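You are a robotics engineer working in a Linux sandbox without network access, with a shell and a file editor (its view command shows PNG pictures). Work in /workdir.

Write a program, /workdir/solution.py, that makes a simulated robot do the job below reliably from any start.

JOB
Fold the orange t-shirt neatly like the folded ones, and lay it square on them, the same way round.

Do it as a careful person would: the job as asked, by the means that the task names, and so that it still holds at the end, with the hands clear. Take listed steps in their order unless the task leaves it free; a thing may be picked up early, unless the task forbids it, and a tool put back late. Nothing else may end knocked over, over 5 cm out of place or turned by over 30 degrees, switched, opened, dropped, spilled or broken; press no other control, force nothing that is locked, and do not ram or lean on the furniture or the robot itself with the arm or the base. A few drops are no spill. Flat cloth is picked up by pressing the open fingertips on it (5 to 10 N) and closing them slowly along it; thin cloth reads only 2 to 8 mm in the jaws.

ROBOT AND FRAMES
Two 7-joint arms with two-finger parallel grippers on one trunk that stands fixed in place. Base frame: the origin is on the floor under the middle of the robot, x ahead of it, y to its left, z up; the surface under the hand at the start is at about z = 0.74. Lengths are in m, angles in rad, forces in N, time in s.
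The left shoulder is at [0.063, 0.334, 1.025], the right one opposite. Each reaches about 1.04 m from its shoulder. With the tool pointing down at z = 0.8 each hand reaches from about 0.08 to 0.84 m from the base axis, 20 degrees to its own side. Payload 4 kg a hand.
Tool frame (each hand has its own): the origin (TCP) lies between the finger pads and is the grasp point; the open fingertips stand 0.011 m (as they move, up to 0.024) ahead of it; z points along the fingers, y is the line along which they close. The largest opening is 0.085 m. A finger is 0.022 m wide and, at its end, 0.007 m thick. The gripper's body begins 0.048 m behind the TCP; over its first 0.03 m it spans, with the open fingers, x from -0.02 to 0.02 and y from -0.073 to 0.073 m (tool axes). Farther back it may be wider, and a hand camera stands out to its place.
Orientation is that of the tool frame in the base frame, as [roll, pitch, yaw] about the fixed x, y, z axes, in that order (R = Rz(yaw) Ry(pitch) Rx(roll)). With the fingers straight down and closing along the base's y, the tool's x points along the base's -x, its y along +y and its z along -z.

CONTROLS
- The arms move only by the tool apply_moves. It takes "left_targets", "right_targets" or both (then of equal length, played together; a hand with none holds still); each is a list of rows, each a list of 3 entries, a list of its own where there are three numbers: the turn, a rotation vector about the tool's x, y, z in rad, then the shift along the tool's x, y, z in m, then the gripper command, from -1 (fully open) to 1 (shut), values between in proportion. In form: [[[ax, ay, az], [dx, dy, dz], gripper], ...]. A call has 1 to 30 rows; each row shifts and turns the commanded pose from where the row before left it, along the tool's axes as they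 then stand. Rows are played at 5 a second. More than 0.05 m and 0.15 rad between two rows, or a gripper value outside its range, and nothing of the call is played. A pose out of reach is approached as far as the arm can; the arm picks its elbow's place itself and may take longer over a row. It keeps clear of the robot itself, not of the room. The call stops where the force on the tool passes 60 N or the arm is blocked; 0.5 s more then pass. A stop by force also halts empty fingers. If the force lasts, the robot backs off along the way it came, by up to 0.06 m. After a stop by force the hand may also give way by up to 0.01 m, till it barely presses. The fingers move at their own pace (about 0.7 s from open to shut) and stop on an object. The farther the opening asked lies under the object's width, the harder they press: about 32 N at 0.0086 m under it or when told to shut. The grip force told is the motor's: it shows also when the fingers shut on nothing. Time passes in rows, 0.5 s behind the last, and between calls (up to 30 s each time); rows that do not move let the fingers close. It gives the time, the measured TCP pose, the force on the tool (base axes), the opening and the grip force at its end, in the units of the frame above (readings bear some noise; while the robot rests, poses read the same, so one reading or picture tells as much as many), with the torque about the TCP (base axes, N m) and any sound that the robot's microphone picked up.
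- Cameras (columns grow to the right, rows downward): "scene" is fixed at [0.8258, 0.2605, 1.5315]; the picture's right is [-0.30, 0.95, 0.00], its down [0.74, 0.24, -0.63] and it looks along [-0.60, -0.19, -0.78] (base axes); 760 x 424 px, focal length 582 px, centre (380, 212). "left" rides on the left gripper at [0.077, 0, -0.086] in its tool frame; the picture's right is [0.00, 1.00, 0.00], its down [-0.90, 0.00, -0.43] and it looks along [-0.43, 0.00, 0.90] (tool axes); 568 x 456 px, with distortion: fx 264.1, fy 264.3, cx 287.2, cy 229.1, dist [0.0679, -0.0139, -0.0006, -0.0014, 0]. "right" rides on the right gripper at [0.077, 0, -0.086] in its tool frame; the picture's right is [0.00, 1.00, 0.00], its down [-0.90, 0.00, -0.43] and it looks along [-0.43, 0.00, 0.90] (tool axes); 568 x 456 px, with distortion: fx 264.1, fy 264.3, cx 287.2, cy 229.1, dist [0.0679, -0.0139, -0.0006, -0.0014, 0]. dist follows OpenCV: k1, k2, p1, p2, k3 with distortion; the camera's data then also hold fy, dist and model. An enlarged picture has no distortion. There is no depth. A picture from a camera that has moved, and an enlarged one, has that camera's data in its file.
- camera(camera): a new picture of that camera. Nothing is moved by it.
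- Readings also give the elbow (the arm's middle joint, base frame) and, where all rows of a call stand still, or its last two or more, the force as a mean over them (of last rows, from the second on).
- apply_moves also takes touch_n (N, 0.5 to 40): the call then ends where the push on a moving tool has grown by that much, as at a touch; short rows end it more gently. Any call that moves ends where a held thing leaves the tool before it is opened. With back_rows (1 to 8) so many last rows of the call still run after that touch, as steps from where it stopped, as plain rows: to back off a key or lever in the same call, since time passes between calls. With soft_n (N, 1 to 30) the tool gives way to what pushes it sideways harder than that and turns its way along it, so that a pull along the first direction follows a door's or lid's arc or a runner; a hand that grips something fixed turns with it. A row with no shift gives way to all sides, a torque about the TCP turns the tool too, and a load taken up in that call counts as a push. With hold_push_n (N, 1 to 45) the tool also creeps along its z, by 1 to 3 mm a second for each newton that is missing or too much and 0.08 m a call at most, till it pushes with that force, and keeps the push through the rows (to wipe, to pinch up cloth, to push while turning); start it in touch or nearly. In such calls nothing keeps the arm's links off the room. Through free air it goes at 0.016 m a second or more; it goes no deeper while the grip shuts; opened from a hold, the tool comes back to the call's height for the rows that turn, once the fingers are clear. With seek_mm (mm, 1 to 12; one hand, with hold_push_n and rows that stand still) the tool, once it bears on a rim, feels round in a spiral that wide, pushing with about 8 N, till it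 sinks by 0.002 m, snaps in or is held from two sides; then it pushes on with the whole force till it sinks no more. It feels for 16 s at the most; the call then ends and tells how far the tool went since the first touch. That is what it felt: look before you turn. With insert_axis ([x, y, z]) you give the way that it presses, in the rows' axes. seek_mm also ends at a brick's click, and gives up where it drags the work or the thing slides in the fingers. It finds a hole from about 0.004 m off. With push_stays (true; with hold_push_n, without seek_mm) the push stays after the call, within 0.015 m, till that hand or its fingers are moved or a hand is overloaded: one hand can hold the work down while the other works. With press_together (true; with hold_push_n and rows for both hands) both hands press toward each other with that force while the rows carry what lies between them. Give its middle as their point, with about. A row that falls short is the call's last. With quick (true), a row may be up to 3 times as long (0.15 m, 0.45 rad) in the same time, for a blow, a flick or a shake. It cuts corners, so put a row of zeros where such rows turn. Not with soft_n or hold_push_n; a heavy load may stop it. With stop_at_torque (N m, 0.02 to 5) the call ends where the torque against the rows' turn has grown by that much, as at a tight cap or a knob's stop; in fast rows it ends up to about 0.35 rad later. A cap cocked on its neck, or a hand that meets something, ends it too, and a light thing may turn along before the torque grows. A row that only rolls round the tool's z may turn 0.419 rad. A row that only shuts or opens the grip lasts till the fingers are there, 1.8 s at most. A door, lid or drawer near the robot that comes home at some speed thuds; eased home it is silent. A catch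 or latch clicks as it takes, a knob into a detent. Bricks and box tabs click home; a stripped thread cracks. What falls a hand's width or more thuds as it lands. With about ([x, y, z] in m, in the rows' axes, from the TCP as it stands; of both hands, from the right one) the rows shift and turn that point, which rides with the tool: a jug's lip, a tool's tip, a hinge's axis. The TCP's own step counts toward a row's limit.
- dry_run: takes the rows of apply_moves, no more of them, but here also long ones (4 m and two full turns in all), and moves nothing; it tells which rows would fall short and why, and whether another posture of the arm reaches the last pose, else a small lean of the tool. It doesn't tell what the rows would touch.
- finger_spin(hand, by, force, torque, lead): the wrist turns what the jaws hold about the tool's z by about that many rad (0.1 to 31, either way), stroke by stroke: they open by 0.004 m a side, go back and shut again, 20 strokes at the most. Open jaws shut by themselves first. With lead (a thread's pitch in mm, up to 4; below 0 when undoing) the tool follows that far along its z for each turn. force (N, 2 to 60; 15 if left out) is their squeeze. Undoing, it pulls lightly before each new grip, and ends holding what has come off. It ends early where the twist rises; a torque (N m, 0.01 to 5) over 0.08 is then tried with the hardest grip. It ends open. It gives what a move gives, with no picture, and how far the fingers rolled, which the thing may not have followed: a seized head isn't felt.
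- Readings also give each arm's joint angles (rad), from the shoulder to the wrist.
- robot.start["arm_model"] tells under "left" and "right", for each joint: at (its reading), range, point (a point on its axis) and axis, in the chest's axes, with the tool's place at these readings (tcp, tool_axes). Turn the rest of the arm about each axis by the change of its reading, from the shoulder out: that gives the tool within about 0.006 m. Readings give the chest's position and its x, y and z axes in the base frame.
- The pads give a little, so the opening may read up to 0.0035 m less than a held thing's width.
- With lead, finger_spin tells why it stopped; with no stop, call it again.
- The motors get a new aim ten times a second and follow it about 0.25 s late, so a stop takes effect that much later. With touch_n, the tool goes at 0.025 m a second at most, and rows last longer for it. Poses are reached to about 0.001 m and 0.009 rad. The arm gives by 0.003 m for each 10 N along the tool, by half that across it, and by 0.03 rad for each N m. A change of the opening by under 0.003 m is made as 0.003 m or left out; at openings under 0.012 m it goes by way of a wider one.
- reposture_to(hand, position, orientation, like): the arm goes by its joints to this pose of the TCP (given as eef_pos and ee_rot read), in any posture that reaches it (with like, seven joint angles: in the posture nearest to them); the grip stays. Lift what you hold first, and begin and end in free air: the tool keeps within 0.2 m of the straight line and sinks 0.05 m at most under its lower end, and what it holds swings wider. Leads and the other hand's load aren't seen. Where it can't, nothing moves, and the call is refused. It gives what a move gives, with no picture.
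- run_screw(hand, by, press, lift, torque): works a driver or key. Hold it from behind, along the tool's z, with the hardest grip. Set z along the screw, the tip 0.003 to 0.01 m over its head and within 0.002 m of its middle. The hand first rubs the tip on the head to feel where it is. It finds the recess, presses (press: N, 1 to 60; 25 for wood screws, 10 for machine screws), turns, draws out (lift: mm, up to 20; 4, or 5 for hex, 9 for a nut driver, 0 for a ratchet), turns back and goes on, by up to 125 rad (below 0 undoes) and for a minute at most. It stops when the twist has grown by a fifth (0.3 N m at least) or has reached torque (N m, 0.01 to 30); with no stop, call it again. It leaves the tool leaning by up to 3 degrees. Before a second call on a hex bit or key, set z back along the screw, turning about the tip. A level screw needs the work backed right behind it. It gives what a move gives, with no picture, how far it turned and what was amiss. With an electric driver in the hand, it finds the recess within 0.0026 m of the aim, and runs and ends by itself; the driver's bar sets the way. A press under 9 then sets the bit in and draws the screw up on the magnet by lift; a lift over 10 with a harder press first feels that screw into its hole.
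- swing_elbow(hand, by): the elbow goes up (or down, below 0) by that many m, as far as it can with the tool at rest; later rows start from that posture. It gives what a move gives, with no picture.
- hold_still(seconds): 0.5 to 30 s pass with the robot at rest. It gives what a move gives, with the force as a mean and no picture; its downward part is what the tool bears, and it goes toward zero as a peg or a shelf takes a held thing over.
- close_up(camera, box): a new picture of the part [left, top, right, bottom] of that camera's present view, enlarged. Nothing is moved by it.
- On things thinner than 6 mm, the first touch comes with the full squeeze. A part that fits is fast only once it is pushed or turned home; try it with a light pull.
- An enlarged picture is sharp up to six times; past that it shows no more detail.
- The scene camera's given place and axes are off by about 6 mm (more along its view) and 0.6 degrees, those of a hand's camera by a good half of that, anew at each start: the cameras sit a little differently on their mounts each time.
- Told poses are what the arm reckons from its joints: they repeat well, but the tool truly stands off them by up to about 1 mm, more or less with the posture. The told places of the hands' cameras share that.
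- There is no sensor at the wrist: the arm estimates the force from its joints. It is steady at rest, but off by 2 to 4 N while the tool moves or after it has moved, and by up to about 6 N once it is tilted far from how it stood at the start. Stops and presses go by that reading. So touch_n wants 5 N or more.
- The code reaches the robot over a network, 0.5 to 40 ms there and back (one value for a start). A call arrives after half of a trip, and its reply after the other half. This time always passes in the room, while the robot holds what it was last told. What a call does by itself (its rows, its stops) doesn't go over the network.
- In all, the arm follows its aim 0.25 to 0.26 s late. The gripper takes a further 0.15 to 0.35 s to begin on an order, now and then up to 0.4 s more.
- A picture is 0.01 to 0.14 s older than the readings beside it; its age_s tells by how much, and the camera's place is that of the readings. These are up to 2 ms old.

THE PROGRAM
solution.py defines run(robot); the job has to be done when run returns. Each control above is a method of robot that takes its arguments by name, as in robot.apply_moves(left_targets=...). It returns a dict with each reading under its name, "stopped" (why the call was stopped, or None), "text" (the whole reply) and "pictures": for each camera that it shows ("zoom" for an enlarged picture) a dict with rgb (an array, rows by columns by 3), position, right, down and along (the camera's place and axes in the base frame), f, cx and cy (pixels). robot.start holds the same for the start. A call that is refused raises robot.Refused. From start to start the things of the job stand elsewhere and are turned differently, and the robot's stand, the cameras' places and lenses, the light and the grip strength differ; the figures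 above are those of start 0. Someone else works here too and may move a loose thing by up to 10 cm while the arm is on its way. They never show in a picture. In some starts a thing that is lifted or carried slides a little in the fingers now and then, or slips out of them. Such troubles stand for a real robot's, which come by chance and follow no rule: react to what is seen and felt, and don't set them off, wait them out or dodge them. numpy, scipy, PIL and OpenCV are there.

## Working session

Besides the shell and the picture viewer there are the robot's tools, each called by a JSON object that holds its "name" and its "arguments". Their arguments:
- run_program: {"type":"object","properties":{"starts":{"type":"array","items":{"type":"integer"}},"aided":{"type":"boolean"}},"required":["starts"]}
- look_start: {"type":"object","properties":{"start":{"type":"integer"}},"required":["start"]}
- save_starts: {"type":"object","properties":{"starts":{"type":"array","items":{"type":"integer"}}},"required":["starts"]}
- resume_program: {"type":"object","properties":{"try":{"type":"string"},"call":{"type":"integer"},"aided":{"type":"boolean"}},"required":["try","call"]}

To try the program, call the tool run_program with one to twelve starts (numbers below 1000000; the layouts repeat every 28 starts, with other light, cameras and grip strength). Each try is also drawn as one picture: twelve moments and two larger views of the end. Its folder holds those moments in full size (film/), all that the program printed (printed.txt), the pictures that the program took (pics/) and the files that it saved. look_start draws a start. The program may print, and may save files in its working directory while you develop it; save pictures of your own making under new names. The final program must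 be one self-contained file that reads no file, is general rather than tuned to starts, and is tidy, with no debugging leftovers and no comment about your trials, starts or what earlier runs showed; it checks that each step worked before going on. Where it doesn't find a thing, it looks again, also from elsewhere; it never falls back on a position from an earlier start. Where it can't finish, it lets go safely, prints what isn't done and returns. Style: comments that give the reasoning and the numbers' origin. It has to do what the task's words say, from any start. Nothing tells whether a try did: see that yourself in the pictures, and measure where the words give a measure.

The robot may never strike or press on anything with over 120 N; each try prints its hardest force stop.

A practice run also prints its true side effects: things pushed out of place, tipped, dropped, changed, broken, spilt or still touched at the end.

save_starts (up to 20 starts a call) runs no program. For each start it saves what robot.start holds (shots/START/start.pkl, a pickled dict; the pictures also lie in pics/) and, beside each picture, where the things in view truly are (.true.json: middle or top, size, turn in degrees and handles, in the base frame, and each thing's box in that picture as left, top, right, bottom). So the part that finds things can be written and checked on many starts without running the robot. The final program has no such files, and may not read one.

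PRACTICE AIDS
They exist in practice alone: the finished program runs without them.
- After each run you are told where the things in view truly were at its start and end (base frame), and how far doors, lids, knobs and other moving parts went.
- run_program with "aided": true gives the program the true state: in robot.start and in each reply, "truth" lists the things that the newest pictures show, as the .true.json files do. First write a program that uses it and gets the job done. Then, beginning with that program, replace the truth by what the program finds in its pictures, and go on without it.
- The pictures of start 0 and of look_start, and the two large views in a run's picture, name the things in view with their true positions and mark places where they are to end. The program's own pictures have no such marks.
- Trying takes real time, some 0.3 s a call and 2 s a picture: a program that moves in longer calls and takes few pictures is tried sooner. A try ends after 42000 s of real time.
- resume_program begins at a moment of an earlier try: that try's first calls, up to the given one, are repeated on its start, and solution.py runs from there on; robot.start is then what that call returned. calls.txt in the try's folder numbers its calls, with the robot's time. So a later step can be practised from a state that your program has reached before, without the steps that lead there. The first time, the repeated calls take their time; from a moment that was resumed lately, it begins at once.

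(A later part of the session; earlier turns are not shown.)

View /workdir/v/p.jpg

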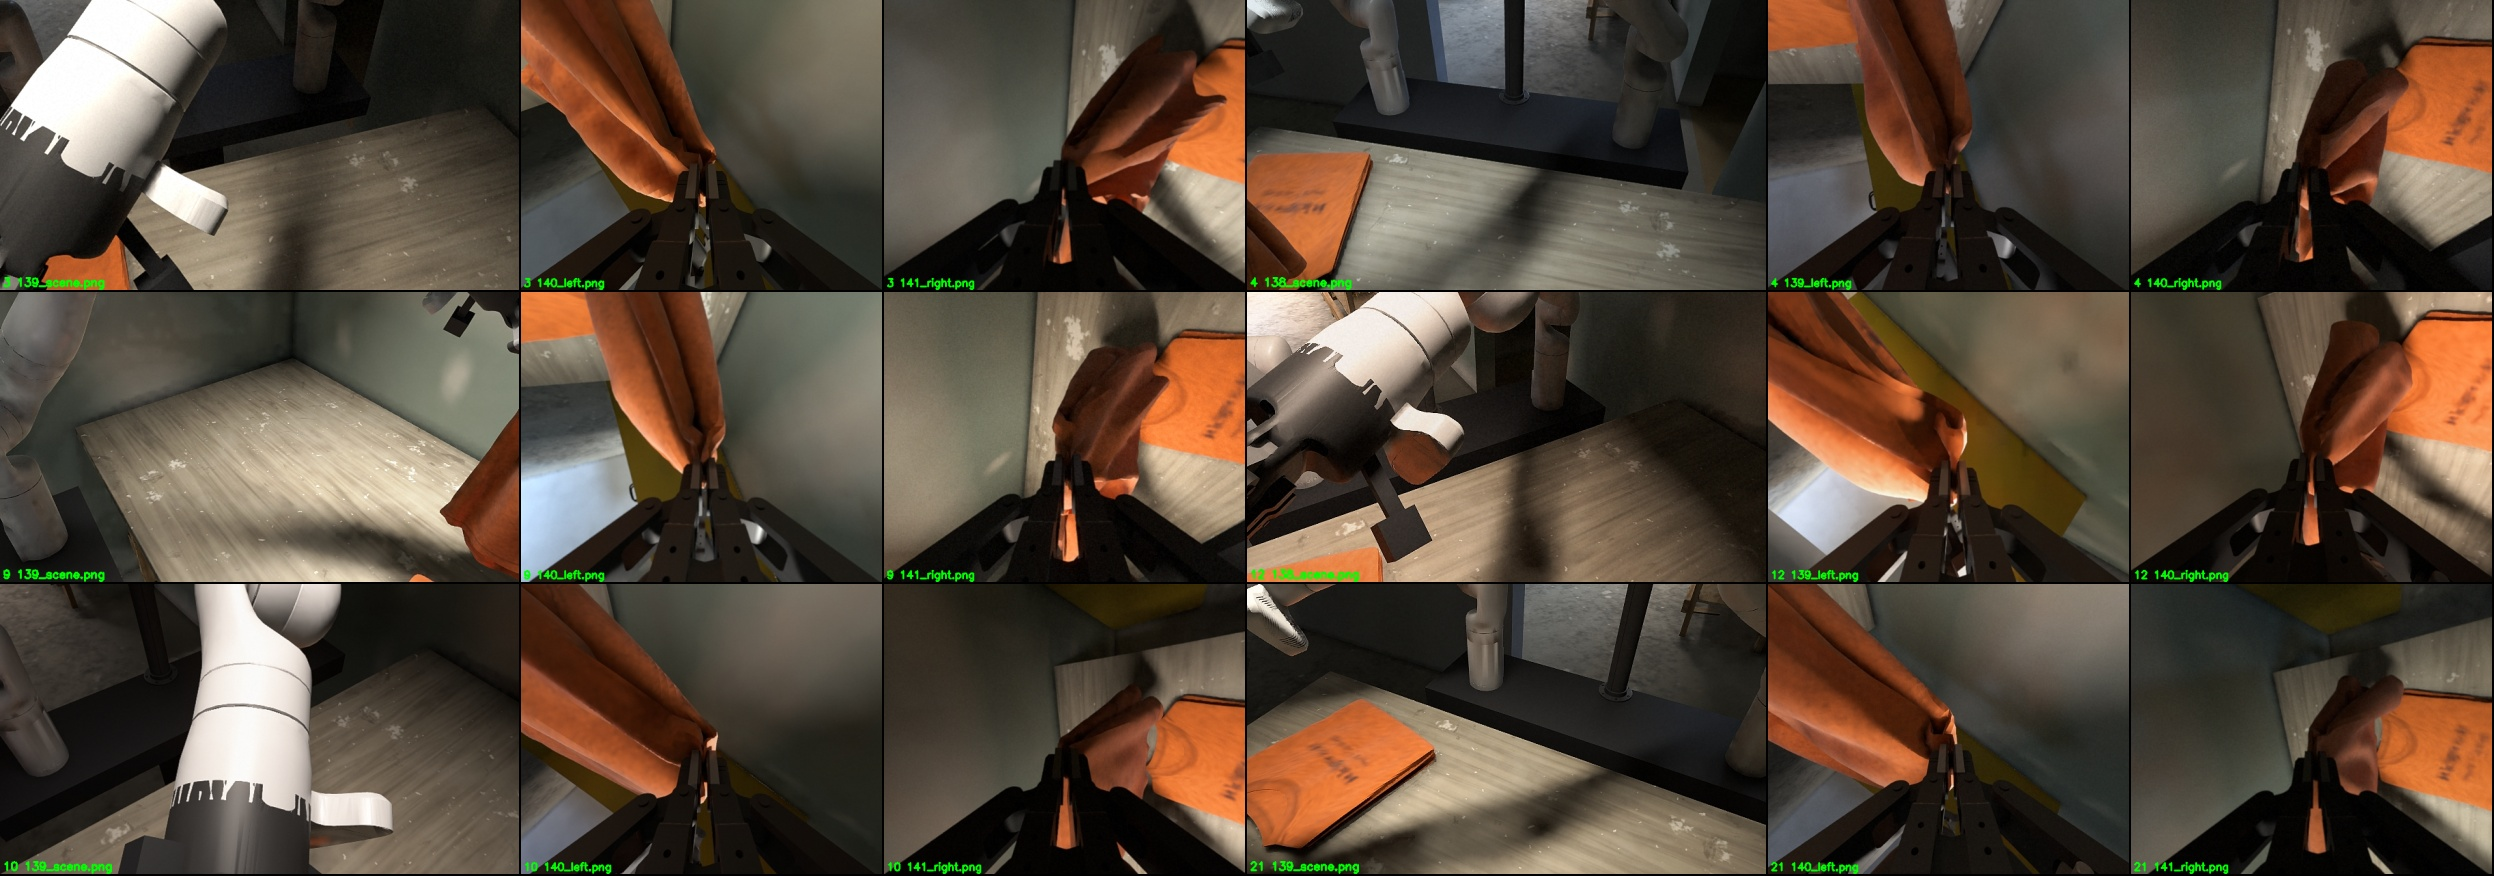

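```bash
cd /workdir; cat dev/e2.py dev/e3.py dev/e4.py; sed -n 170,220p dev/base.py; for r in 011 012 013 014 015; do echo == $r; grep -v '^   ' runs/${r}_*/log.txt | cut -c1-220 | head -24; done
```

```text
def arc(h, p0, p1, R0, R1, k=0.85, n=8, z1=0.02):
    p0, p1 = np.array(p0), np.array(p1); d = np.linalg.norm(p1 - p0) / 2
    sl = Slerp([0, 1], Rot.from_matrix([R0, R1])); out = []
    for t in np.linspace(0, 1, n + 1)[1:]:
        R = sl(t).as_matrix(); s = (1 - np.cos(np.pi * t)) / 2
        out.append({h: (tip_to_tcp(p0 + s * (p1 - p0), TABLE + z1 * t + k * d * np.sin(np.pi * t), R), R)})
    return out
def run(robot):
    A = Arms(robot)
    A.go(dict(left=([0.47, 0.48, 1.0], tool(90)), right=([0.46, -0.05, 1.0], tool(-90))))
    P = dict(left=(0.47, 0.487), right=(0.46, -0.047)); Q = dict(left=(0.47, 0.233), right=(0.46, 0.207))
    R0 = dict(left=tool(90, -25, 90), right=tool(-90, 0, -90)); R1 = dict(left=tool(90, 30, 90), right=tool(-90, 0, -90))
    w = pinch3(A, {h: (P[h], R0[h]) for h in HANDS}, split=True)
    for h in HANDS:
        ways = arc(h, P[h], Q[h], R0[h], R1[h])
        A.go(*ways); shots(robot, 'scene')
        p = ways[-1][h][0]; out = unit(np.r_[np.subtract(Q[h], P[h]), 0])
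        A.go({h: (p + [0, 0, 0.001], None, grip_for(0.035))}, {h: (p + [0, 0, 0.002],)}, {h: (p + [0, 0, 0.003],)}, {h: (p + 0.01 * out + [0, 0, 0.01],)}, {h: (p + 0.02 * out + [0, 0, 0.08],)}, {h: (p - 0.15 * out + [0, 0, 0.2], R0[h])})
        shots(robot, 'scene')
    look2(A, 0.22)
def arcs(P, Q, R0, R1, k=0.8, n=7, z1=0.025):
    out = []
    for t in np.linspace(0, 1, n + 1)[1:]:
        w = {}
        for h in P:
            p0, p1 = np.array(P[h]), np.array(Q[h]); d = np.linalg.norm(p1 - p0) / 2
            R = Slerp([0, 1], Rot.from_matrix([R0[h], R1[h]]))(t).as_matrix(); s = (1 - np.cos(np.pi * (0.1 + 0.9 * t))) / 2
            w[h] = (tip_to_tcp(p0 + s * (p1 - p0), TABLE + z1 * t + k * d * np.sin(np.pi * (0.1 + 0.9 * t)), R), R)
        out.append(w)
    return out
def let_go(A, out, opening=0.035):
    p = {h: A.cmd(h)[0] for h in HANDS}; out = np.r_[out, 0]
    at = lambda d, z, g=None: {h: (p[h] + d * out + [0, 0, z], None, g) for h in HANDS}
    A.go(at(0, 0.001, grip_for(opening)), at(0.001, 0.002), at(0.002, 0.003), at(0.01, 0.008), at(0.025, 0.03), at(0.025, 0.07))
def run(robot):
    A = Arms(robot)
    for side, N, F, line in ((-1, (0.385, -0.047), (0.625, -0.010), 0.068), (1, (0.385, 0.487), (0.625, 0.447), 0.372)):
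        P = dict(right=N, left=F); Q = {h: (P[h][0], 2 * line - P[h][1]) for h in P}
        yaw = dict(left=-90, right=90)
        R0 = {h: on_table(h, P[h], yaw[h])[1] for h in P}; R1 = {h: on_table(h, Q[h], yaw[h])[1] for h in P}
        if side < 0: A.go({h: ([*P[h], 1.0], R0[h]) for h in P})
        w = pinch3(A, {h: (P[h], R0[h]) for h in P}, layers=3)
        A.go(*arcs(P, Q, R0, R1))
        let_go(A, [0, -side])
        shots(robot, 'scene')
    look2(A, 0.22)
    half = 0.113
    P = dict(left=(0.643, 0.22 + half), right=(0.643, 0.22 - half))
    w = pinch3(A, {h: on_table(h, P[h], 0) for h in P}, layers=8, opening=0.035, split=True)
    c = np.array([0.534, -0.328]); a = -8; u = np.array([np.cos(D(a)), np.sin(D(a))]); v = np.array([-u[1], u[0]])
    def both(xy, z, yaw, lean):
        v = np.array([-np.sin(D(yaw)), np.cos(D(yaw))])
        return {h: in_air(h, [*(xy + s * half * v), z], yaw, lean, yaw if h == 'right' else None) for h, s in zip(HANDS, (1, -1))}
    A.go(both([0.58, 0.22], 0.98, 0, 10), both([0.48, 0.22], 1.15, 0, 15), both([0.5, 0.2], 1.25, 0, 20))
    shots(robot, 'scene')
    A.go(both(c + 0.19 * u, 1.25, a, 35))
    shots(robot, 'scene', 'left')
    A.go(both(c + 0.19 * u, 1.19, a, 30), both(c + 0.05 * u, 1.03, a, 15), both(c - 0.12 * u, 0.86, a, 5), both(c - 0.175 * u, 0.822, a, 0))
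    shots(robot, 'scene')
    let_go(A, -u)
    shots(robot, 'scene')
    look2(A, 0.0)
def arcs(P, Q, R0, R1, k=0.8, n=7, z1=0.025):
    out = []
    for t in np.linspace(0, 1, n + 1)[1:]:
        w = {}
        for h in P:
            p0, p1 = np.array(P[h]), np.array(Q[h]); d = np.linalg.norm(p1 - p0) / 2
            R = Slerp([0, 1], Rot.from_matrix([R0[h], R1[h]]))(t).as_matrix(); s = (1 - np.cos(np.pi * (0.1 + 0.9 * t))) / 2
            w[h] = (tip_to_tcp(p0 + s * (p1 - p0), TABLE + z1 * t + k * d * np.sin(np.pi * (0.1 + 0.9 * t)), R), R)
        out.append(w)
    return out
def let_go(A, out, opening=0.035):
    p = {h: A.cmd(h)[0] for h in HANDS}; out = np.r_[out, 0]
    at = lambda d, z, g=None: {h: (p[h] + d * out + [0, 0, z], None, g) for h in HANDS}
    A.go(at(0, 0.001, grip_for(opening)), at(0.001, 0.002), at(0.002, 0.003), at(0.01, 0.008), at(0.025, 0.03), at(0.025, 0.07))
def run(robot):
    A = Arms(robot)
    half = 0.085
    P = dict(left=(0.634, 0.222 + half), right=(0.634, 0.222 - half)); yaws = dict(left=90, right=-90)
    A.go({h: ([*P[h], 0.95], on_table(h, P[h], yaws[h])[1]) for h in P})
    spots = {h: on_table(h, P[h], yaws[h]) for h in P}
    w = pinch3(A, spots, layers=6, opening=0.04, split=True)
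    if min(w.values()) < 0.001: look2(A, 0.22); return
    c = np.array([0.534, -0.328]); a = -8; u = np.array([np.cos(D(a)), np.sin(D(a))]); v = np.array([-u[1], u[0]])
    def both(xy, z, yaw, lean):
        v = np.array([-np.sin(D(yaw)), np.cos(D(yaw))])
        return {h: in_air(h, [*(xy + s * half * v), z], yaw + yaws[h], lean, yaw if h == 'right' else None) for h, s in zip(HANDS, (1, -1))}
    A.go(both([0.58, 0.22], 0.98, 0, 10), both([0.48, 0.22], 1.15, 0, 15), both([0.5, 0.1], 1.25, 0, 20))
    shots(robot, 'scene')
    A.go(both(c + 0.19 * u, 1.25, a, 35))
    shots(robot, 'scene')
    A.go(both(c + 0.19 * u, 1.19, a, 30), both(c + 0.05 * u, 1.03, a, 15))
    shots(robot, 'scene')
    A.go(both(c - 0.12 * u, 0.86, a, 5), both(c - 0.17 * u, 0.822, a, 0))
    shots(robot, 'scene')
    let_go(A, -u)
    shots(robot, 'scene')
    look2(A, -0.1)
def tip_to_tcp(xy, z, R):
    """TCP place that puts the lowest corner of the shut fingertips at (xy, z)."""
    side = np.clip(R[2, 0] / 0.25, -1, 1)
    tip = 0.024 * R[:, 2] - 0.011 * side * R[:, 0]
    low = 0.024 * R[2, 2] - 0.011 * abs(R[2, 0])
    return np.array([xy[0] - tip[0], xy[1] - tip[1], z - low])
def shots(robot, *cams):
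    return [robot.camera(camera=c)['pictures'][c] for c in cams or ('left','right','scene')]

SHOULDER = {'left': np.array([0.063, 0.334, 1.025]), 'right': np.array([0.063, -0.334, 1.025])}
def unit(v): return np.asarray(v, float) / np.linalg.norm(v)
def strain(h, p, R):
    """<= 0 where the arm reaches the pose with room to spare."""
    d = np.asarray(p) - 0.311 * R[:, 2] - SHOULDER[h]
    r = np.linalg.norm(d)
    e = d / r
    a = np.arccos(np.clip((0.421 ** 2 + r * r - 0.314 ** 2) / (2 * 0.421 * r), -1, 1))
    up = unit(np.array([0, 0, 1.0]) - e[2] * e + 1e-9)
    fore = unit(d - 0.421 * (np.cos(a) * e + np.sin(a) * up))
    bend = np.arccos(np.clip(fore @ R[:, 2], -1, 1))
    return max(r - 0.705, 0.28 - r, (bend - 1.85) * 0.2)
def bearing(h, p): return float(np.degrees(np.arctan2(p[1] - SHOULDER[h][1], p[0] - SHOULDER[h][0])))
def in_air(h, p, yaw=0, lean=0, toward=None):
    b = float(np.clip(bearing(h, p), -60, 60)) if toward is None else toward
    options = sorted(range(-30, 96, 3), key=lambda l: abs(l - lean))
    return np.array(p, float), min((tool(yaw, l, b) for l in options), key=lambda R: max(strain(h, p, R), 0))
def on_table(h, xy, yaw, z=TABLE, lean=0):
    options = sorted(range(-60, 63, 3), key=lambda l: abs(l - lean))
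    cost = lambda R: max(strain(h, tip_to_tcp(xy, z, R), R), strain(h, tip_to_tcp(xy, z + 0.06, R), R), 0)
    return xy, min((tool(yaw, l, yaw) for l in options), key=cost)
def pinch(A, spots, opening=0.04, depth=0.002, k=4, lift=0.04, z=TABLE, hover=0.09):
    g = grip_for(opening)
    at = lambda dz, gg=None, side=0, **kw: dict({h: (tip_to_tcp(xy, z + dz, R) + side * unit(R[:, 0] * [1, 1, 0]), R, gg) for h, (xy, R) in spots.items()}, **kw)
    A.go(at(hover, g))
    down = [at(0.012), at(-depth)]
    close = [at(-depth, grip_for(opening - (opening - 0.004) * i / (k + 1)), side=0.0006 * (-1) ** i) for i in range(1, k + 1)]
    close += [at(-depth, None, side=0.0012)] * (k == 0)
    close += [dict({h: (None, None, SHUT) for h in spots})]
    A.go(*down, *close, at(lift, step=0.025))
    return {h: A.width(h) for h in spots}
def truth(A, name='orange t-shirt'):
    return [t for t in A.last['truth'] if t['name'] == name]
LAY = {0: {'c': [0.511, 0.134], 'n': [0.665, 0.137], 'p': [0.544, -0.301], 'yaw': -88.0}, 1: {'c': [0.484, 0.097], 'n': [0.636, 0.069], 'p': [0.534, -0.328], 'yaw': -98.0}, 2: {'c': [0.569, 0.114], 'n': [0.723, 0.124], 'p': [0.58, -0.353], 'yaw': -73.0}, 3: {'c': [0.537, 0.101], 'n': [0.69, 0.081], 'p': [0.581, -0.318], 'yaw': -87.0}, 4: {'c': [0.478, 0.056], 'n': [0.632, 0.05], 'p': [0.488, -0.363], 'yaw': -76.0}, 5: {'c': [0.523, 0.101], 'n': [0.677, 0.096], 'p': [0.515, -0.341], 'yaw': -88.0}, 6: {'c': [0.519, 0.134], 'n': [0.672, 0.121], 'p': [0.578, -0.305], 'yaw': -73.0}, 7: {'c': [0.573, 0.064], 'n': [0.727, 0.057], 'p': [0.539, -0.369], 'yaw': -87.0}, 8: {'c': [0.559, 0.165], 'n': [0.713, 0.175], 'p': [0.524, -0.279], 'yaw': -92.0}, 9: {'c': [0.509, 0.091], 'n': [0.662, 0.07], 'p': [0.489, -0.334], 'yaw': -78.0}, 10: {'c': [0.55, 0.036], 'n': [0.704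, 0.03], 'p': [0.571, -0.409], 'yaw': -99.0}, 11: {'c': [0.61, 0.335], 'n': [0.764, 0.332], 'p': [0.615, -0.103], 'yaw': -99.0}, 12: {'c': [0.484, 0.038], 'n': [0.637, 0.02], 'p': [0.505, -0.408], 'yaw': -102.0}, 13: {'c': [0.569, 0.112], 'n': [0.724, 0.111], 'p': [0.618, -0.347], 'yaw': -98.0}, 14: {'c': [0.508, -0.006], 'n': [0.662, -0.013], 'p': [0.53, -0.454], 'yaw': -69.0}, 15: {'c': [0.57, 0.497], 'n': [0.724, 0.483], 'p': [0.604, 0.052], 'yaw': -80.0}, 16: {'c': [0.521, -0.011], 'n': [0.675, -0.006], 'p': [0.531, -0.421], 'yaw': -84.0}, 17: {'c': [0.497, 0.082], 'n': [0.651, 0.074], 'p': [0.469, -0.346], 'yaw': -80.0}, 18: {'c': [0.544, 0.0], 'n': [0.696, -0.024], 'p': [0.564, -0.453], 'yaw': -83.0}, 19: {'c': [0.466, 0.391], 'n': [0.621, 0.399], 'p': [0.524, -0.039], 'yaw': -91.0}, 20: {'c': [0.472, -0.022], 'n': [0.626, -0.034], 'p': [0.497, -0.461], 'yaw': -91.0}, 21: {'c': [0.49, -0.027], 'n': [0.644, -0.033], 'p': [0.507, -0.449], 'yaw': -103.0}, 22: {'c': [0.476, 0.006], 'n': [0.63, 0.016], 'p': [0.5, -0.43], 'yaw': -85.0}, 23: {'c': [0.508, 0.094], 'n': [0.663, 0.093], 'p': [0.5, -0.356], 'yaw': -98.0}, 24: {'c': [0.496, 0.158], 'n': [0.649, 0.137], 'p': [0.501, -0.309], 'yaw': -92.0}, 25: {'c': [0.568, 0.157], 'n': [0.722, 0.16], 'p': [0.56, -0.287], 'yaw': -92.0}, 26: {'c': [0.592, -0.063], 'n': [0.745, -0.08], 'p': [0.567, -0.469], 'yaw': -91.0}, 27: {'c': [0.514, 0.156], 'n': [0.668, 0.153], 'p': [0.505, -0.284], 'yaw': -81.0}}
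def pinch2(A, spots, **kw):
    w = pinch(A, spots, **kw)
    bad = {h: spots[h] for h in spots if w[h] < 0.0005}
    if bad:
        print('retry', w)
        w.update(pinch(A, bad, **dict(kw, opening=0.055, k=6, depth=0.003, hover=0.04)))
    return w

== 011
[15:45:22     8s] t=76.1 move stop= l [0.47, 0.481, 1.001] w=0.0848 F=[-1.4, -2.1, -0.5] r [0.46, -0.052, 1.0] w=0.0851 F=[1.7, 0.6, 1.0] ["left joints allow a turn about the tool's z of: [5.236, -1.92]", "right joints a
[15:45:28    14s] t=77.9 move stop= l [0.469, 0.488, 0.817] w=0.0399 F=[0.5, 1.3, 1.6] r [0.46, -0.049, 0.814] w=0.0399 F=[1.7, 1.4, 1.2] ["left joints allow a turn about the tool's z of: [5.061, -2.793]", "right joints 
[15:45:47    34s] t=78.8 move stop= l [0.47, 0.488, 0.769] w=0.0399 F=[-1.0, -0.1, 9.6] r [0.46, -0.049, 0.764] w=0.0403 F=[0.9, 2.1, 5.9] ["left joints allow a turn about the tool's z of: [5.061, -2.793]", "right joints
[15:47:58   165s] t=82.0 move stop= l [0.469, 0.488, 0.797] w=0.0033 F=[1.3, 1.5, -1.0] r [0.46, -0.049, 0.794] w=0.0023 F=[0.3, 1.7, 1.6] ["left joints allow a turn about the tool's z of: [5.061, -2.793]", "right joints
[15:50:41   328s] t=85.9 move stop= l [0.469, 0.232, 0.787] w=0.0033 F=[0.3, 0.3, -2.1] r [0.46, -0.049, 0.794] w=0.0023 F=[0.5, -0.1, 2.1] ["left joints allow a turn about the tool's z of: [6.109, -1.92]"]
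[15:52:39   445s] t=90.1 move stop= l [0.47, 0.38, 0.986] w=0.0353 F=[0.3, 1.2, 0.8] r [0.46, -0.049, 0.794] w=0.0023 F=[0.9, 1.3, 1.5] ["left joints allow a turn about the tool's z of: [5.585, -2.094]"]
[15:54:12   539s] t=93.3 move stop= l [0.469, 0.38, 0.986] w=0.0353 F=[0.5, 1.3, 0.9] r [0.461, 0.206, 0.786] w=0.0023 F=[2.6, 1.7, 2.6] ["right joints allow a turn about the tool's z of: [0.698, -5.934]"]
[15:55:32   618s] t=96.1 move stop= l [0.47, 0.38, 0.986] w=0.0353 F=[1.0, 0.5, -0.3] r [0.46, 0.055, 0.984] w=0.0356 F=[1.3, 2.4, 0.1] ["right joints allow a turn about the tool's z of: [0.873, -5.934]"]
[15:55:43   630s] t=99.5 move stop= l [0.3, 0.32, 1.32] w=0.0851 F=[0.0, 0.1, -2.0] r [0.331, -0.13, 1.3] w=0.0851 F=[2.5, 2.0, 1.2] ["left joints allow a turn about the tool's z of: [3.84, -3.84]", "right joints allow a
[15:55:50   636s] t=100.5 still stop= l [0.3, 0.319, 1.32] w=0.0851 F=[-1.1, 0.2, -1.6] r [0.33, -0.13, 1.301] w=0.0851 F=[1.9, 1.0, 1.5] []
== 012
[15:59:28    12s] t=76.8 move stop= l [0.624, -0.009, 1.0] w=0.0848 F=[-0.3, -0.7, -1.2] r [0.384, -0.048, 1.002] w=0.0851 F=[1.1, 0.7, 1.6] []
[15:59:35    19s] t=79.3 move stop= l [0.624, -0.009, 0.814] w=0.0399 F=[0.2, 1.0, -1.4] r [0.384, -0.048, 0.815] w=0.0399 F=[1.2, 2.5, 1.3] []
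[16:01:53   157s] t=83.5 move stop= l [0.624, -0.01, 0.794] w=0.0033 F=[-0.3, 0.2, -2.0] r [0.385, -0.048, 0.794] w=0.0059 F=[2.2, 2.3, 0.1] []
[16:03:19   243s] t=86.0 move stop= l [0.624, 0.147, 0.789] w=0.0033 F=[-0.6, 0.3, 0.6] r [0.385, 0.182, 0.79] w=0.0059 F=[2.1, 1.8, 1.2] []
[16:04:21   305s] t=88.5 move stop= l [0.624, 0.172, 0.858] w=0.0353 F=[0.6, -0.2, -0.3] r [0.386, 0.208, 0.859] w=0.0347 F=[0.9, 1.3, 0.7] []
[16:04:32   316s] t=91.7 move stop= l [0.624, 0.448, 0.815] w=0.0413 F=[-0.8, 0.0, -1.2] r [0.387, 0.48, 0.816] w=0.0409 F=[2.1, 0.2, 0.6] []
[16:06:21   425s] t=95.4 move stop= l [0.624, 0.448, 0.795] w=0.0059 F=[-1.7, 0.7, -3.2] r [0.387, 0.48, 0.795] w=0.0056 F=[2.8, 0.3, 0.5] []
[16:07:39   503s] t=97.5 move stop= l [0.624, 0.298, 0.789] w=0.0053 F=[-0.1, -0.1, 0.1] r [0.386, 0.256, 0.79] w=0.0056 F=[-0.1, 2.9, 0.0] []
[16:08:49   573s] t=100.0 move stop= l [0.624, 0.273, 0.858] w=0.0353 F=[0.2, -0.9, -0.7] r [0.386, 0.231, 0.859] w=0.0356 F=[1.5, 1.0, 2.2] []
[16:09:04   588s] t=103.9 move stop= l [0.3, 0.32, 1.32] w=0.0851 F=[-0.7, -0.2, -1.7] r [0.33, -0.13, 1.3] w=0.0851 F=[0.8, 1.9, 1.0] []
[16:09:09   593s] t=105.0 still stop= l [0.3, 0.32, 1.319] w=0.0851 F=[0.1, -0.2, -1.3] r [0.33, -0.13, 1.299] w=0.0851 F=[1.4, 0.8, 1.0] []
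[16:09:19   603s] t=109.5 move stop= l [0.642, 0.333, 0.814] w=0.0347 F=[-1.3, 0.1, -1.2] r [0.647, 0.105, 0.816] w=0.0353 F=[1.5, 1.4, 0.5] []
[16:09:36   620s] t=110.5 move stop= l [0.642, 0.334, 0.771] w=0.0353 F=[-1.2, 0.2, 4.4] r [0.646, 0.105, 0.77] w=0.0356 F=[0.5, -0.7, 3.4] []
[16:10:51   695s] t=113.1 move stop= l [0.642, 0.333, 0.795] w=0.0 F=[-0.4, 0.3, -2.1] r [0.647, 0.105, 0.796] w=0.0 F=[0.1, 0.7, 1.6] []
[16:11:12   716s] t=117.1 move stop= l [0.5, 0.312, 1.251] w=0.0 F=[-1.8, 1.3, -0.2] r [0.5, 0.086, 1.25] w=0.0 F=[1.3, 0.6, 1.2] []
[16:11:25   729s] t=121.4 move stop= l [0.738, -0.243, 1.248] w=0.0 F=[-0.9, 2.5, -1.7] r [0.706, -0.468, 1.252] w=0.0 F=[1.0, 0.1, 2.5] []
[16:11:39   743s] t=125.8 move stop= l [0.376, -0.191, 0.821] w=0.0 F=[0.0, -0.3, -0.3] r [0.345, -0.417, 0.824] w=0.0 F=[1.4, 1.6, 0.9] []
[16:11:47   751s] t=128.2 move stop= l [0.351, -0.187, 0.89] w=0.0347 F=[-1.1, 0.7, -1.2] r [0.32, -0.413, 0.893] w=0.0347 F=[2.3, 1.3, 0.4] []
[16:12:00   764s] t=132.3 move stop= l [0.301, 0.1, 1.32] w=0.0851 F=[-0.1, 0.3, -2.2] r [0.33, -0.351, 1.301] w=0.0848 F=[1.0, 0.5, 1.3] []
[16:12:05   769s] t=133.4 still stop= l [0.3, 0.1, 1.32] w=0.0851 F=[-0.4, 0.1, -2.1] r [0.33, -0.351, 1.301] w=0.0848 F=[0.9, 0.5, 1.3] []
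== 013
[16:26:28    10s] t=109.0 move stop= l [0.634, 0.307, 0.952] w=0.0851 F=[-1.1, 1.3, -1.0] r [0.636, 0.136, 0.954] w=0.0851 F=[1.3, 2.0, 0.2] []
[16:27:22    65s] t=111.2 move stop= l [0.634, 0.307, 0.816] w=0.0403 F=[0.2, -0.2, 1.3] r [0.637, 0.14, 0.819] w=0.0409 F=[2.5, 0.2, 1.7] []
[16:28:09   111s] t=112.1 move stop= l [0.634, 0.307, 0.772] w=0.0409 F=[-2.1, -0.3, 8.8] r [0.638, 0.141, 0.773] w=0.0409 F=[0.3, 0.7, 4.0] []
[16:31:38   320s] t=115.6 move stop= l [0.634, 0.307, 0.796] w=0.004 F=[-0.8, 0.0, -2.3] r [0.636, 0.141, 0.798] w=0.002 F=[1.2, 1.5, 2.4] []
[16:33:39   441s] t=119.4 move stop= l [0.5, 0.186, 1.252] w=0.004 F=[-1.7, 1.0, -2.2] r [0.5, 0.014, 1.251] w=0.002 F=[1.8, 0.9, 0.4] []
[16:34:56   519s] t=122.4 move stop= l [0.736, -0.27, 1.253] w=0.004 F=[0.2, 2.8, -2.2] r [0.709, -0.441, 1.251] w=0.002 F=[1.0, 2.0, 0.5] []
[16:36:21   603s] t=125.1 move stop= l [0.598, -0.251, 1.033] w=0.004 F=[-1.0, -0.1, 0.4] r [0.571, -0.42, 1.031] w=0.002 F=[0.3, 1.2, 0.1] []
[16:37:41   683s] t=127.4 move stop= l [0.38, -0.221, 0.826] w=0.004 F=[0.6, -0.4, 0.4] r [0.354, -0.388, 0.823] w=0.002 F=[2.8, 1.0, 1.2] []
[16:38:29   732s] t=129.9 move stop= l [0.355, -0.218, 0.895] w=0.0347 F=[-1.0, 0.1, -1.0] r [0.329, -0.385, 0.892] w=0.0347 F=[1.4, -0.1, -0.7] []
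[16:38:39   741s] t=133.8 move stop= l [0.302, 0.001, 1.322] w=0.0851 F=[-1.1, -0.1, -0.7] r [0.328, -0.45, 1.301] w=0.0851 F=[1.0, 2.4, 0.1] []
[16:38:44   746s] t=134.9 still stop= l [0.302, 0.0, 1.322] w=0.0851 F=[-1.3, -0.1, -0.5] r [0.328, -0.45, 1.301] w=0.0851 F=[1.7, 2.5, 0.7] []
== 014
[17:05:00    12s] t=87.0 move stop= l [0.959, 0.078, 0.812] w=0.0402 F=[-2.2, -0.5, 0.0] r [0.354, 0.075, 0.814] w=0.0402 F=[0.8, 0.6, 0.8] []
[17:09:07   259s] t=95.7 move stop= l [0.96, 0.077, 0.794] w=0.002 F=[-2.6, -0.8, 1.2] r [0.354, 0.076, 0.794] w=0.0051 F=[-0.5, -0.7, -0.9] []
[17:09:57   309s] t=97.6 move stop= l [0.964, 0.246, 0.93] w=0.002 F=[-2.5, -1.2, 0.5] r [0.349, 0.246, 0.929] w=0.0051 F=[-0.6, -0.9, 0.3] []
[17:11:02   374s] t=100.3 move stop= l [0.964, 0.017, 0.779] w=0.002 F=[-2.2, -1.7, -0.1] r [0.35, 0.016, 0.779] w=0.0051 F=[-0.9, 0.8, 0.7] []
[17:11:30   402s] t=102.2 move stop= l [0.963, -0.008, 0.838] w=0.0351 F=[-1.1, 0.3, -0.6] r [0.35, -0.009, 0.839] w=0.0351 F=[0.6, 0.1, 0.4] []
[17:11:39   411s] t=106.5 move stop= l [0.42, 0.25, 1.341] w=0.085 F=[-2.6, -2.2, -0.2] r [0.33, -0.2, 1.3] w=0.085 F=[-0.9, 1.2, -0.8] []
[17:11:44   416s] t=107.7 still stop= l [0.42, 0.25, 1.342] w=0.085 F=[-1.8, -1.4, 0.6] r [0.33, -0.201, 1.299] w=0.085 F=[-1.1, 0.2, 2.4] []
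[17:12:00   431s] t=114.6 move stop= l [0.966, 0.291, 0.815] w=0.0398 F=[-2.7, -0.5, 1.0] r [0.358, 0.292, 0.814] w=0.0421 F=[-0.7, 0.9, 1.4] []
[17:13:47   539s] t=119.1 move stop= l [0.967, 0.291, 0.795] w=0.0031 F=[-1.0, -0.8, -0.6] r [0.358, 0.291, 0.794] w=0.0055 F=[-1.9, 0.7, 0.0] []
[17:14:58   610s] t=121.8 move stop= l [0.966, 0.125, 0.928] w=0.0031 F=[-1.6, -0.5, 1.2] r [0.355, 0.122, 0.929] w=0.0039 F=[0.2, 0.8, 0.6] []
[17:16:34   706s] t=124.8 move stop= l [0.971, 0.29, 0.781] w=0.0031 F=[-1.6, -0.5, 0.8] r [0.354, 0.29, 0.78] w=0.0039 F=[-1.1, -0.7, -0.2] []
[17:17:33   765s] t=127.5 move stop= l [0.971, 0.316, 0.84] w=0.0351 F=[-1.9, -0.8, 0.8] r [0.354, 0.315, 0.84] w=0.0347 F=[-0.8, -0.6, -0.3] []
[17:17:44   776s] t=132.5 move stop= l [0.42, 0.199, 1.341] w=0.085 F=[-1.6, -0.9, 1.1] r [0.331, -0.252, 1.3] w=0.0846 F=[-1.2, -0.2, 0.4] []
[17:17:50   781s] t=133.7 still stop= l [0.42, 0.199, 1.341] w=0.085 F=[-1.7, -0.9, 0.8] r [0.331, -0.252, 1.3] w=0.0846 F=[-1.1, -0.1, 0.4] []
[17:17:59   791s] t=137.9 move stop= l [0.665, 0.283, 0.951] w=0.085 F=[-0.2, 0.1, 0.2] r [0.665, 0.03, 0.95] w=0.0846 F=[0.4, 0.1, -0.6] []
[17:18:04   795s] t=140.0 move stop= l [0.664, 0.284, 0.815] w=0.0452 F=[0.1, -0.2, 0.1] r [0.665, 0.032, 0.815] w=0.0449 F=[0.2, -0.4, 0.1] []
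[17:18:19   811s] t=140.9 move stop= l [0.665, 0.285, 0.766] w=0.0456 F=[-1.0, -1.2, 4.0] r [0.666, 0.033, 0.766] w=0.0452 F=[0.6, 0.8, 4.5] []
[17:20:08   920s] t=144.1 move stop= l [0.664, 0.284, 0.795] w=0.0051 F=[-0.5, -0.3, 0.4] r [0.665, 0.033, 0.794] w=0.0039 F=[-0.7, 2.2, 0.1] []
[17:22:02  1034s] t=147.9 move stop= l [0.36, 0.285, 1.171] w=0.0051 F=[-1.0, -0.2, -0.1] r [0.36, 0.03, 1.17] w=0.0039 F=[-0.6, 1.7, -0.7] []
[17:24:00  1152s] t=151.6 move stop= l [0.739, 0.284, 0.78] w=0.0051 F=[-3.0, 0.3, 2.0] r [0.74, 0.031, 0.78] w=0.0039 F=[-1.0, -0.2, 1.2] []
[17:24:57  1209s] t=153.6 move stop= l [0.765, 0.284, 0.841] w=0.0351 F=[-0.3, 0.5, 0.6] r [0.765, 0.03, 0.839] w=0.0351 F=[-1.1, 0.9, -0.4] []
[17:25:09  1220s] t=157.5 move stop= l [0.42, 0.201, 1.342] w=0.085 F=[-0.8, -2.1, 1.1] r [0.331, -0.254, 1.298] w=0.085 F=[-0.3, -0.9, 2.6] []
[17:25:14  1226s] t=158.7 still stop= l [0.42, 0.2, 1.342] w=0.085 F=[-0.8, -1.9, 0.6] r [0.331, -0.253, 1.298] w=0.085 F=[0.4, 0.0, 1.6] []
== 015
[18:02:18     5s] t=139.5 move stop= l [0.675, 0.285, 0.814] w=0.0452 F=[0.9, -0.6, 0.9] r [0.674, 0.035, 0.815] w=0.0449 F=[-0.5, -1.1, 0.8] []
[18:04:16   123s] t=143.2 move stop= l [0.675, 0.285, 0.794] w=0.0066 F=[-0.1, -0.9, 2.4] r [0.674, 0.034, 0.795] w=0.0027 F=[-2.5, -0.3, -0.8] []
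[18:06:32   259s] t=147.2 move stop= l [0.36, 0.207, 1.169] w=0.0066 F=[-0.3, -0.4, -1.2] r [0.359, 0.108, 1.17] w=0.0027 F=[-2.5, -0.4, -0.6] []
[18:07:49   336s] t=149.6 move stop= l [0.52, 0.249, 0.959] w=0.0066 F=[-0.7, -0.8, -1.0] r [0.52, 0.068, 0.96] w=0.0027 F=[-0.4, -0.2, -0.8] []
[18:09:04   411s] t=151.7 move stop= l [0.74, 0.287, 0.785] w=0.0066 F=[-1.9, -0.2, 1.9] r [0.74, 0.029, 0.785] w=0.0027 F=[-0.6, -0.1, 0.2] []
[18:09:56   464s] t=153.4 move stop= l [0.764, 0.288, 0.844] w=0.0347 F=[-0.5, -0.8, -0.5] r [0.764, 0.028, 0.845] w=0.0347 F=[-1.1, 1.0, 0.0] []
[18:10:12   479s] t=158.3 move stop= l [0.42, 0.2, 1.341] w=0.085 F=[-1.6, -1.5, 0.8] r [0.33, -0.25, 1.299] w=0.0846 F=[-2.7, 0.4, 1.5] []
[18:10:18   485s] t=159.4 still stop= l [0.42, 0.2, 1.341] w=0.085 F=[-1.5, -1.7, 0.9] r [0.33, -0.25, 1.299] w=0.0846 F=[-2.6, 0.5, 1.5] []
```

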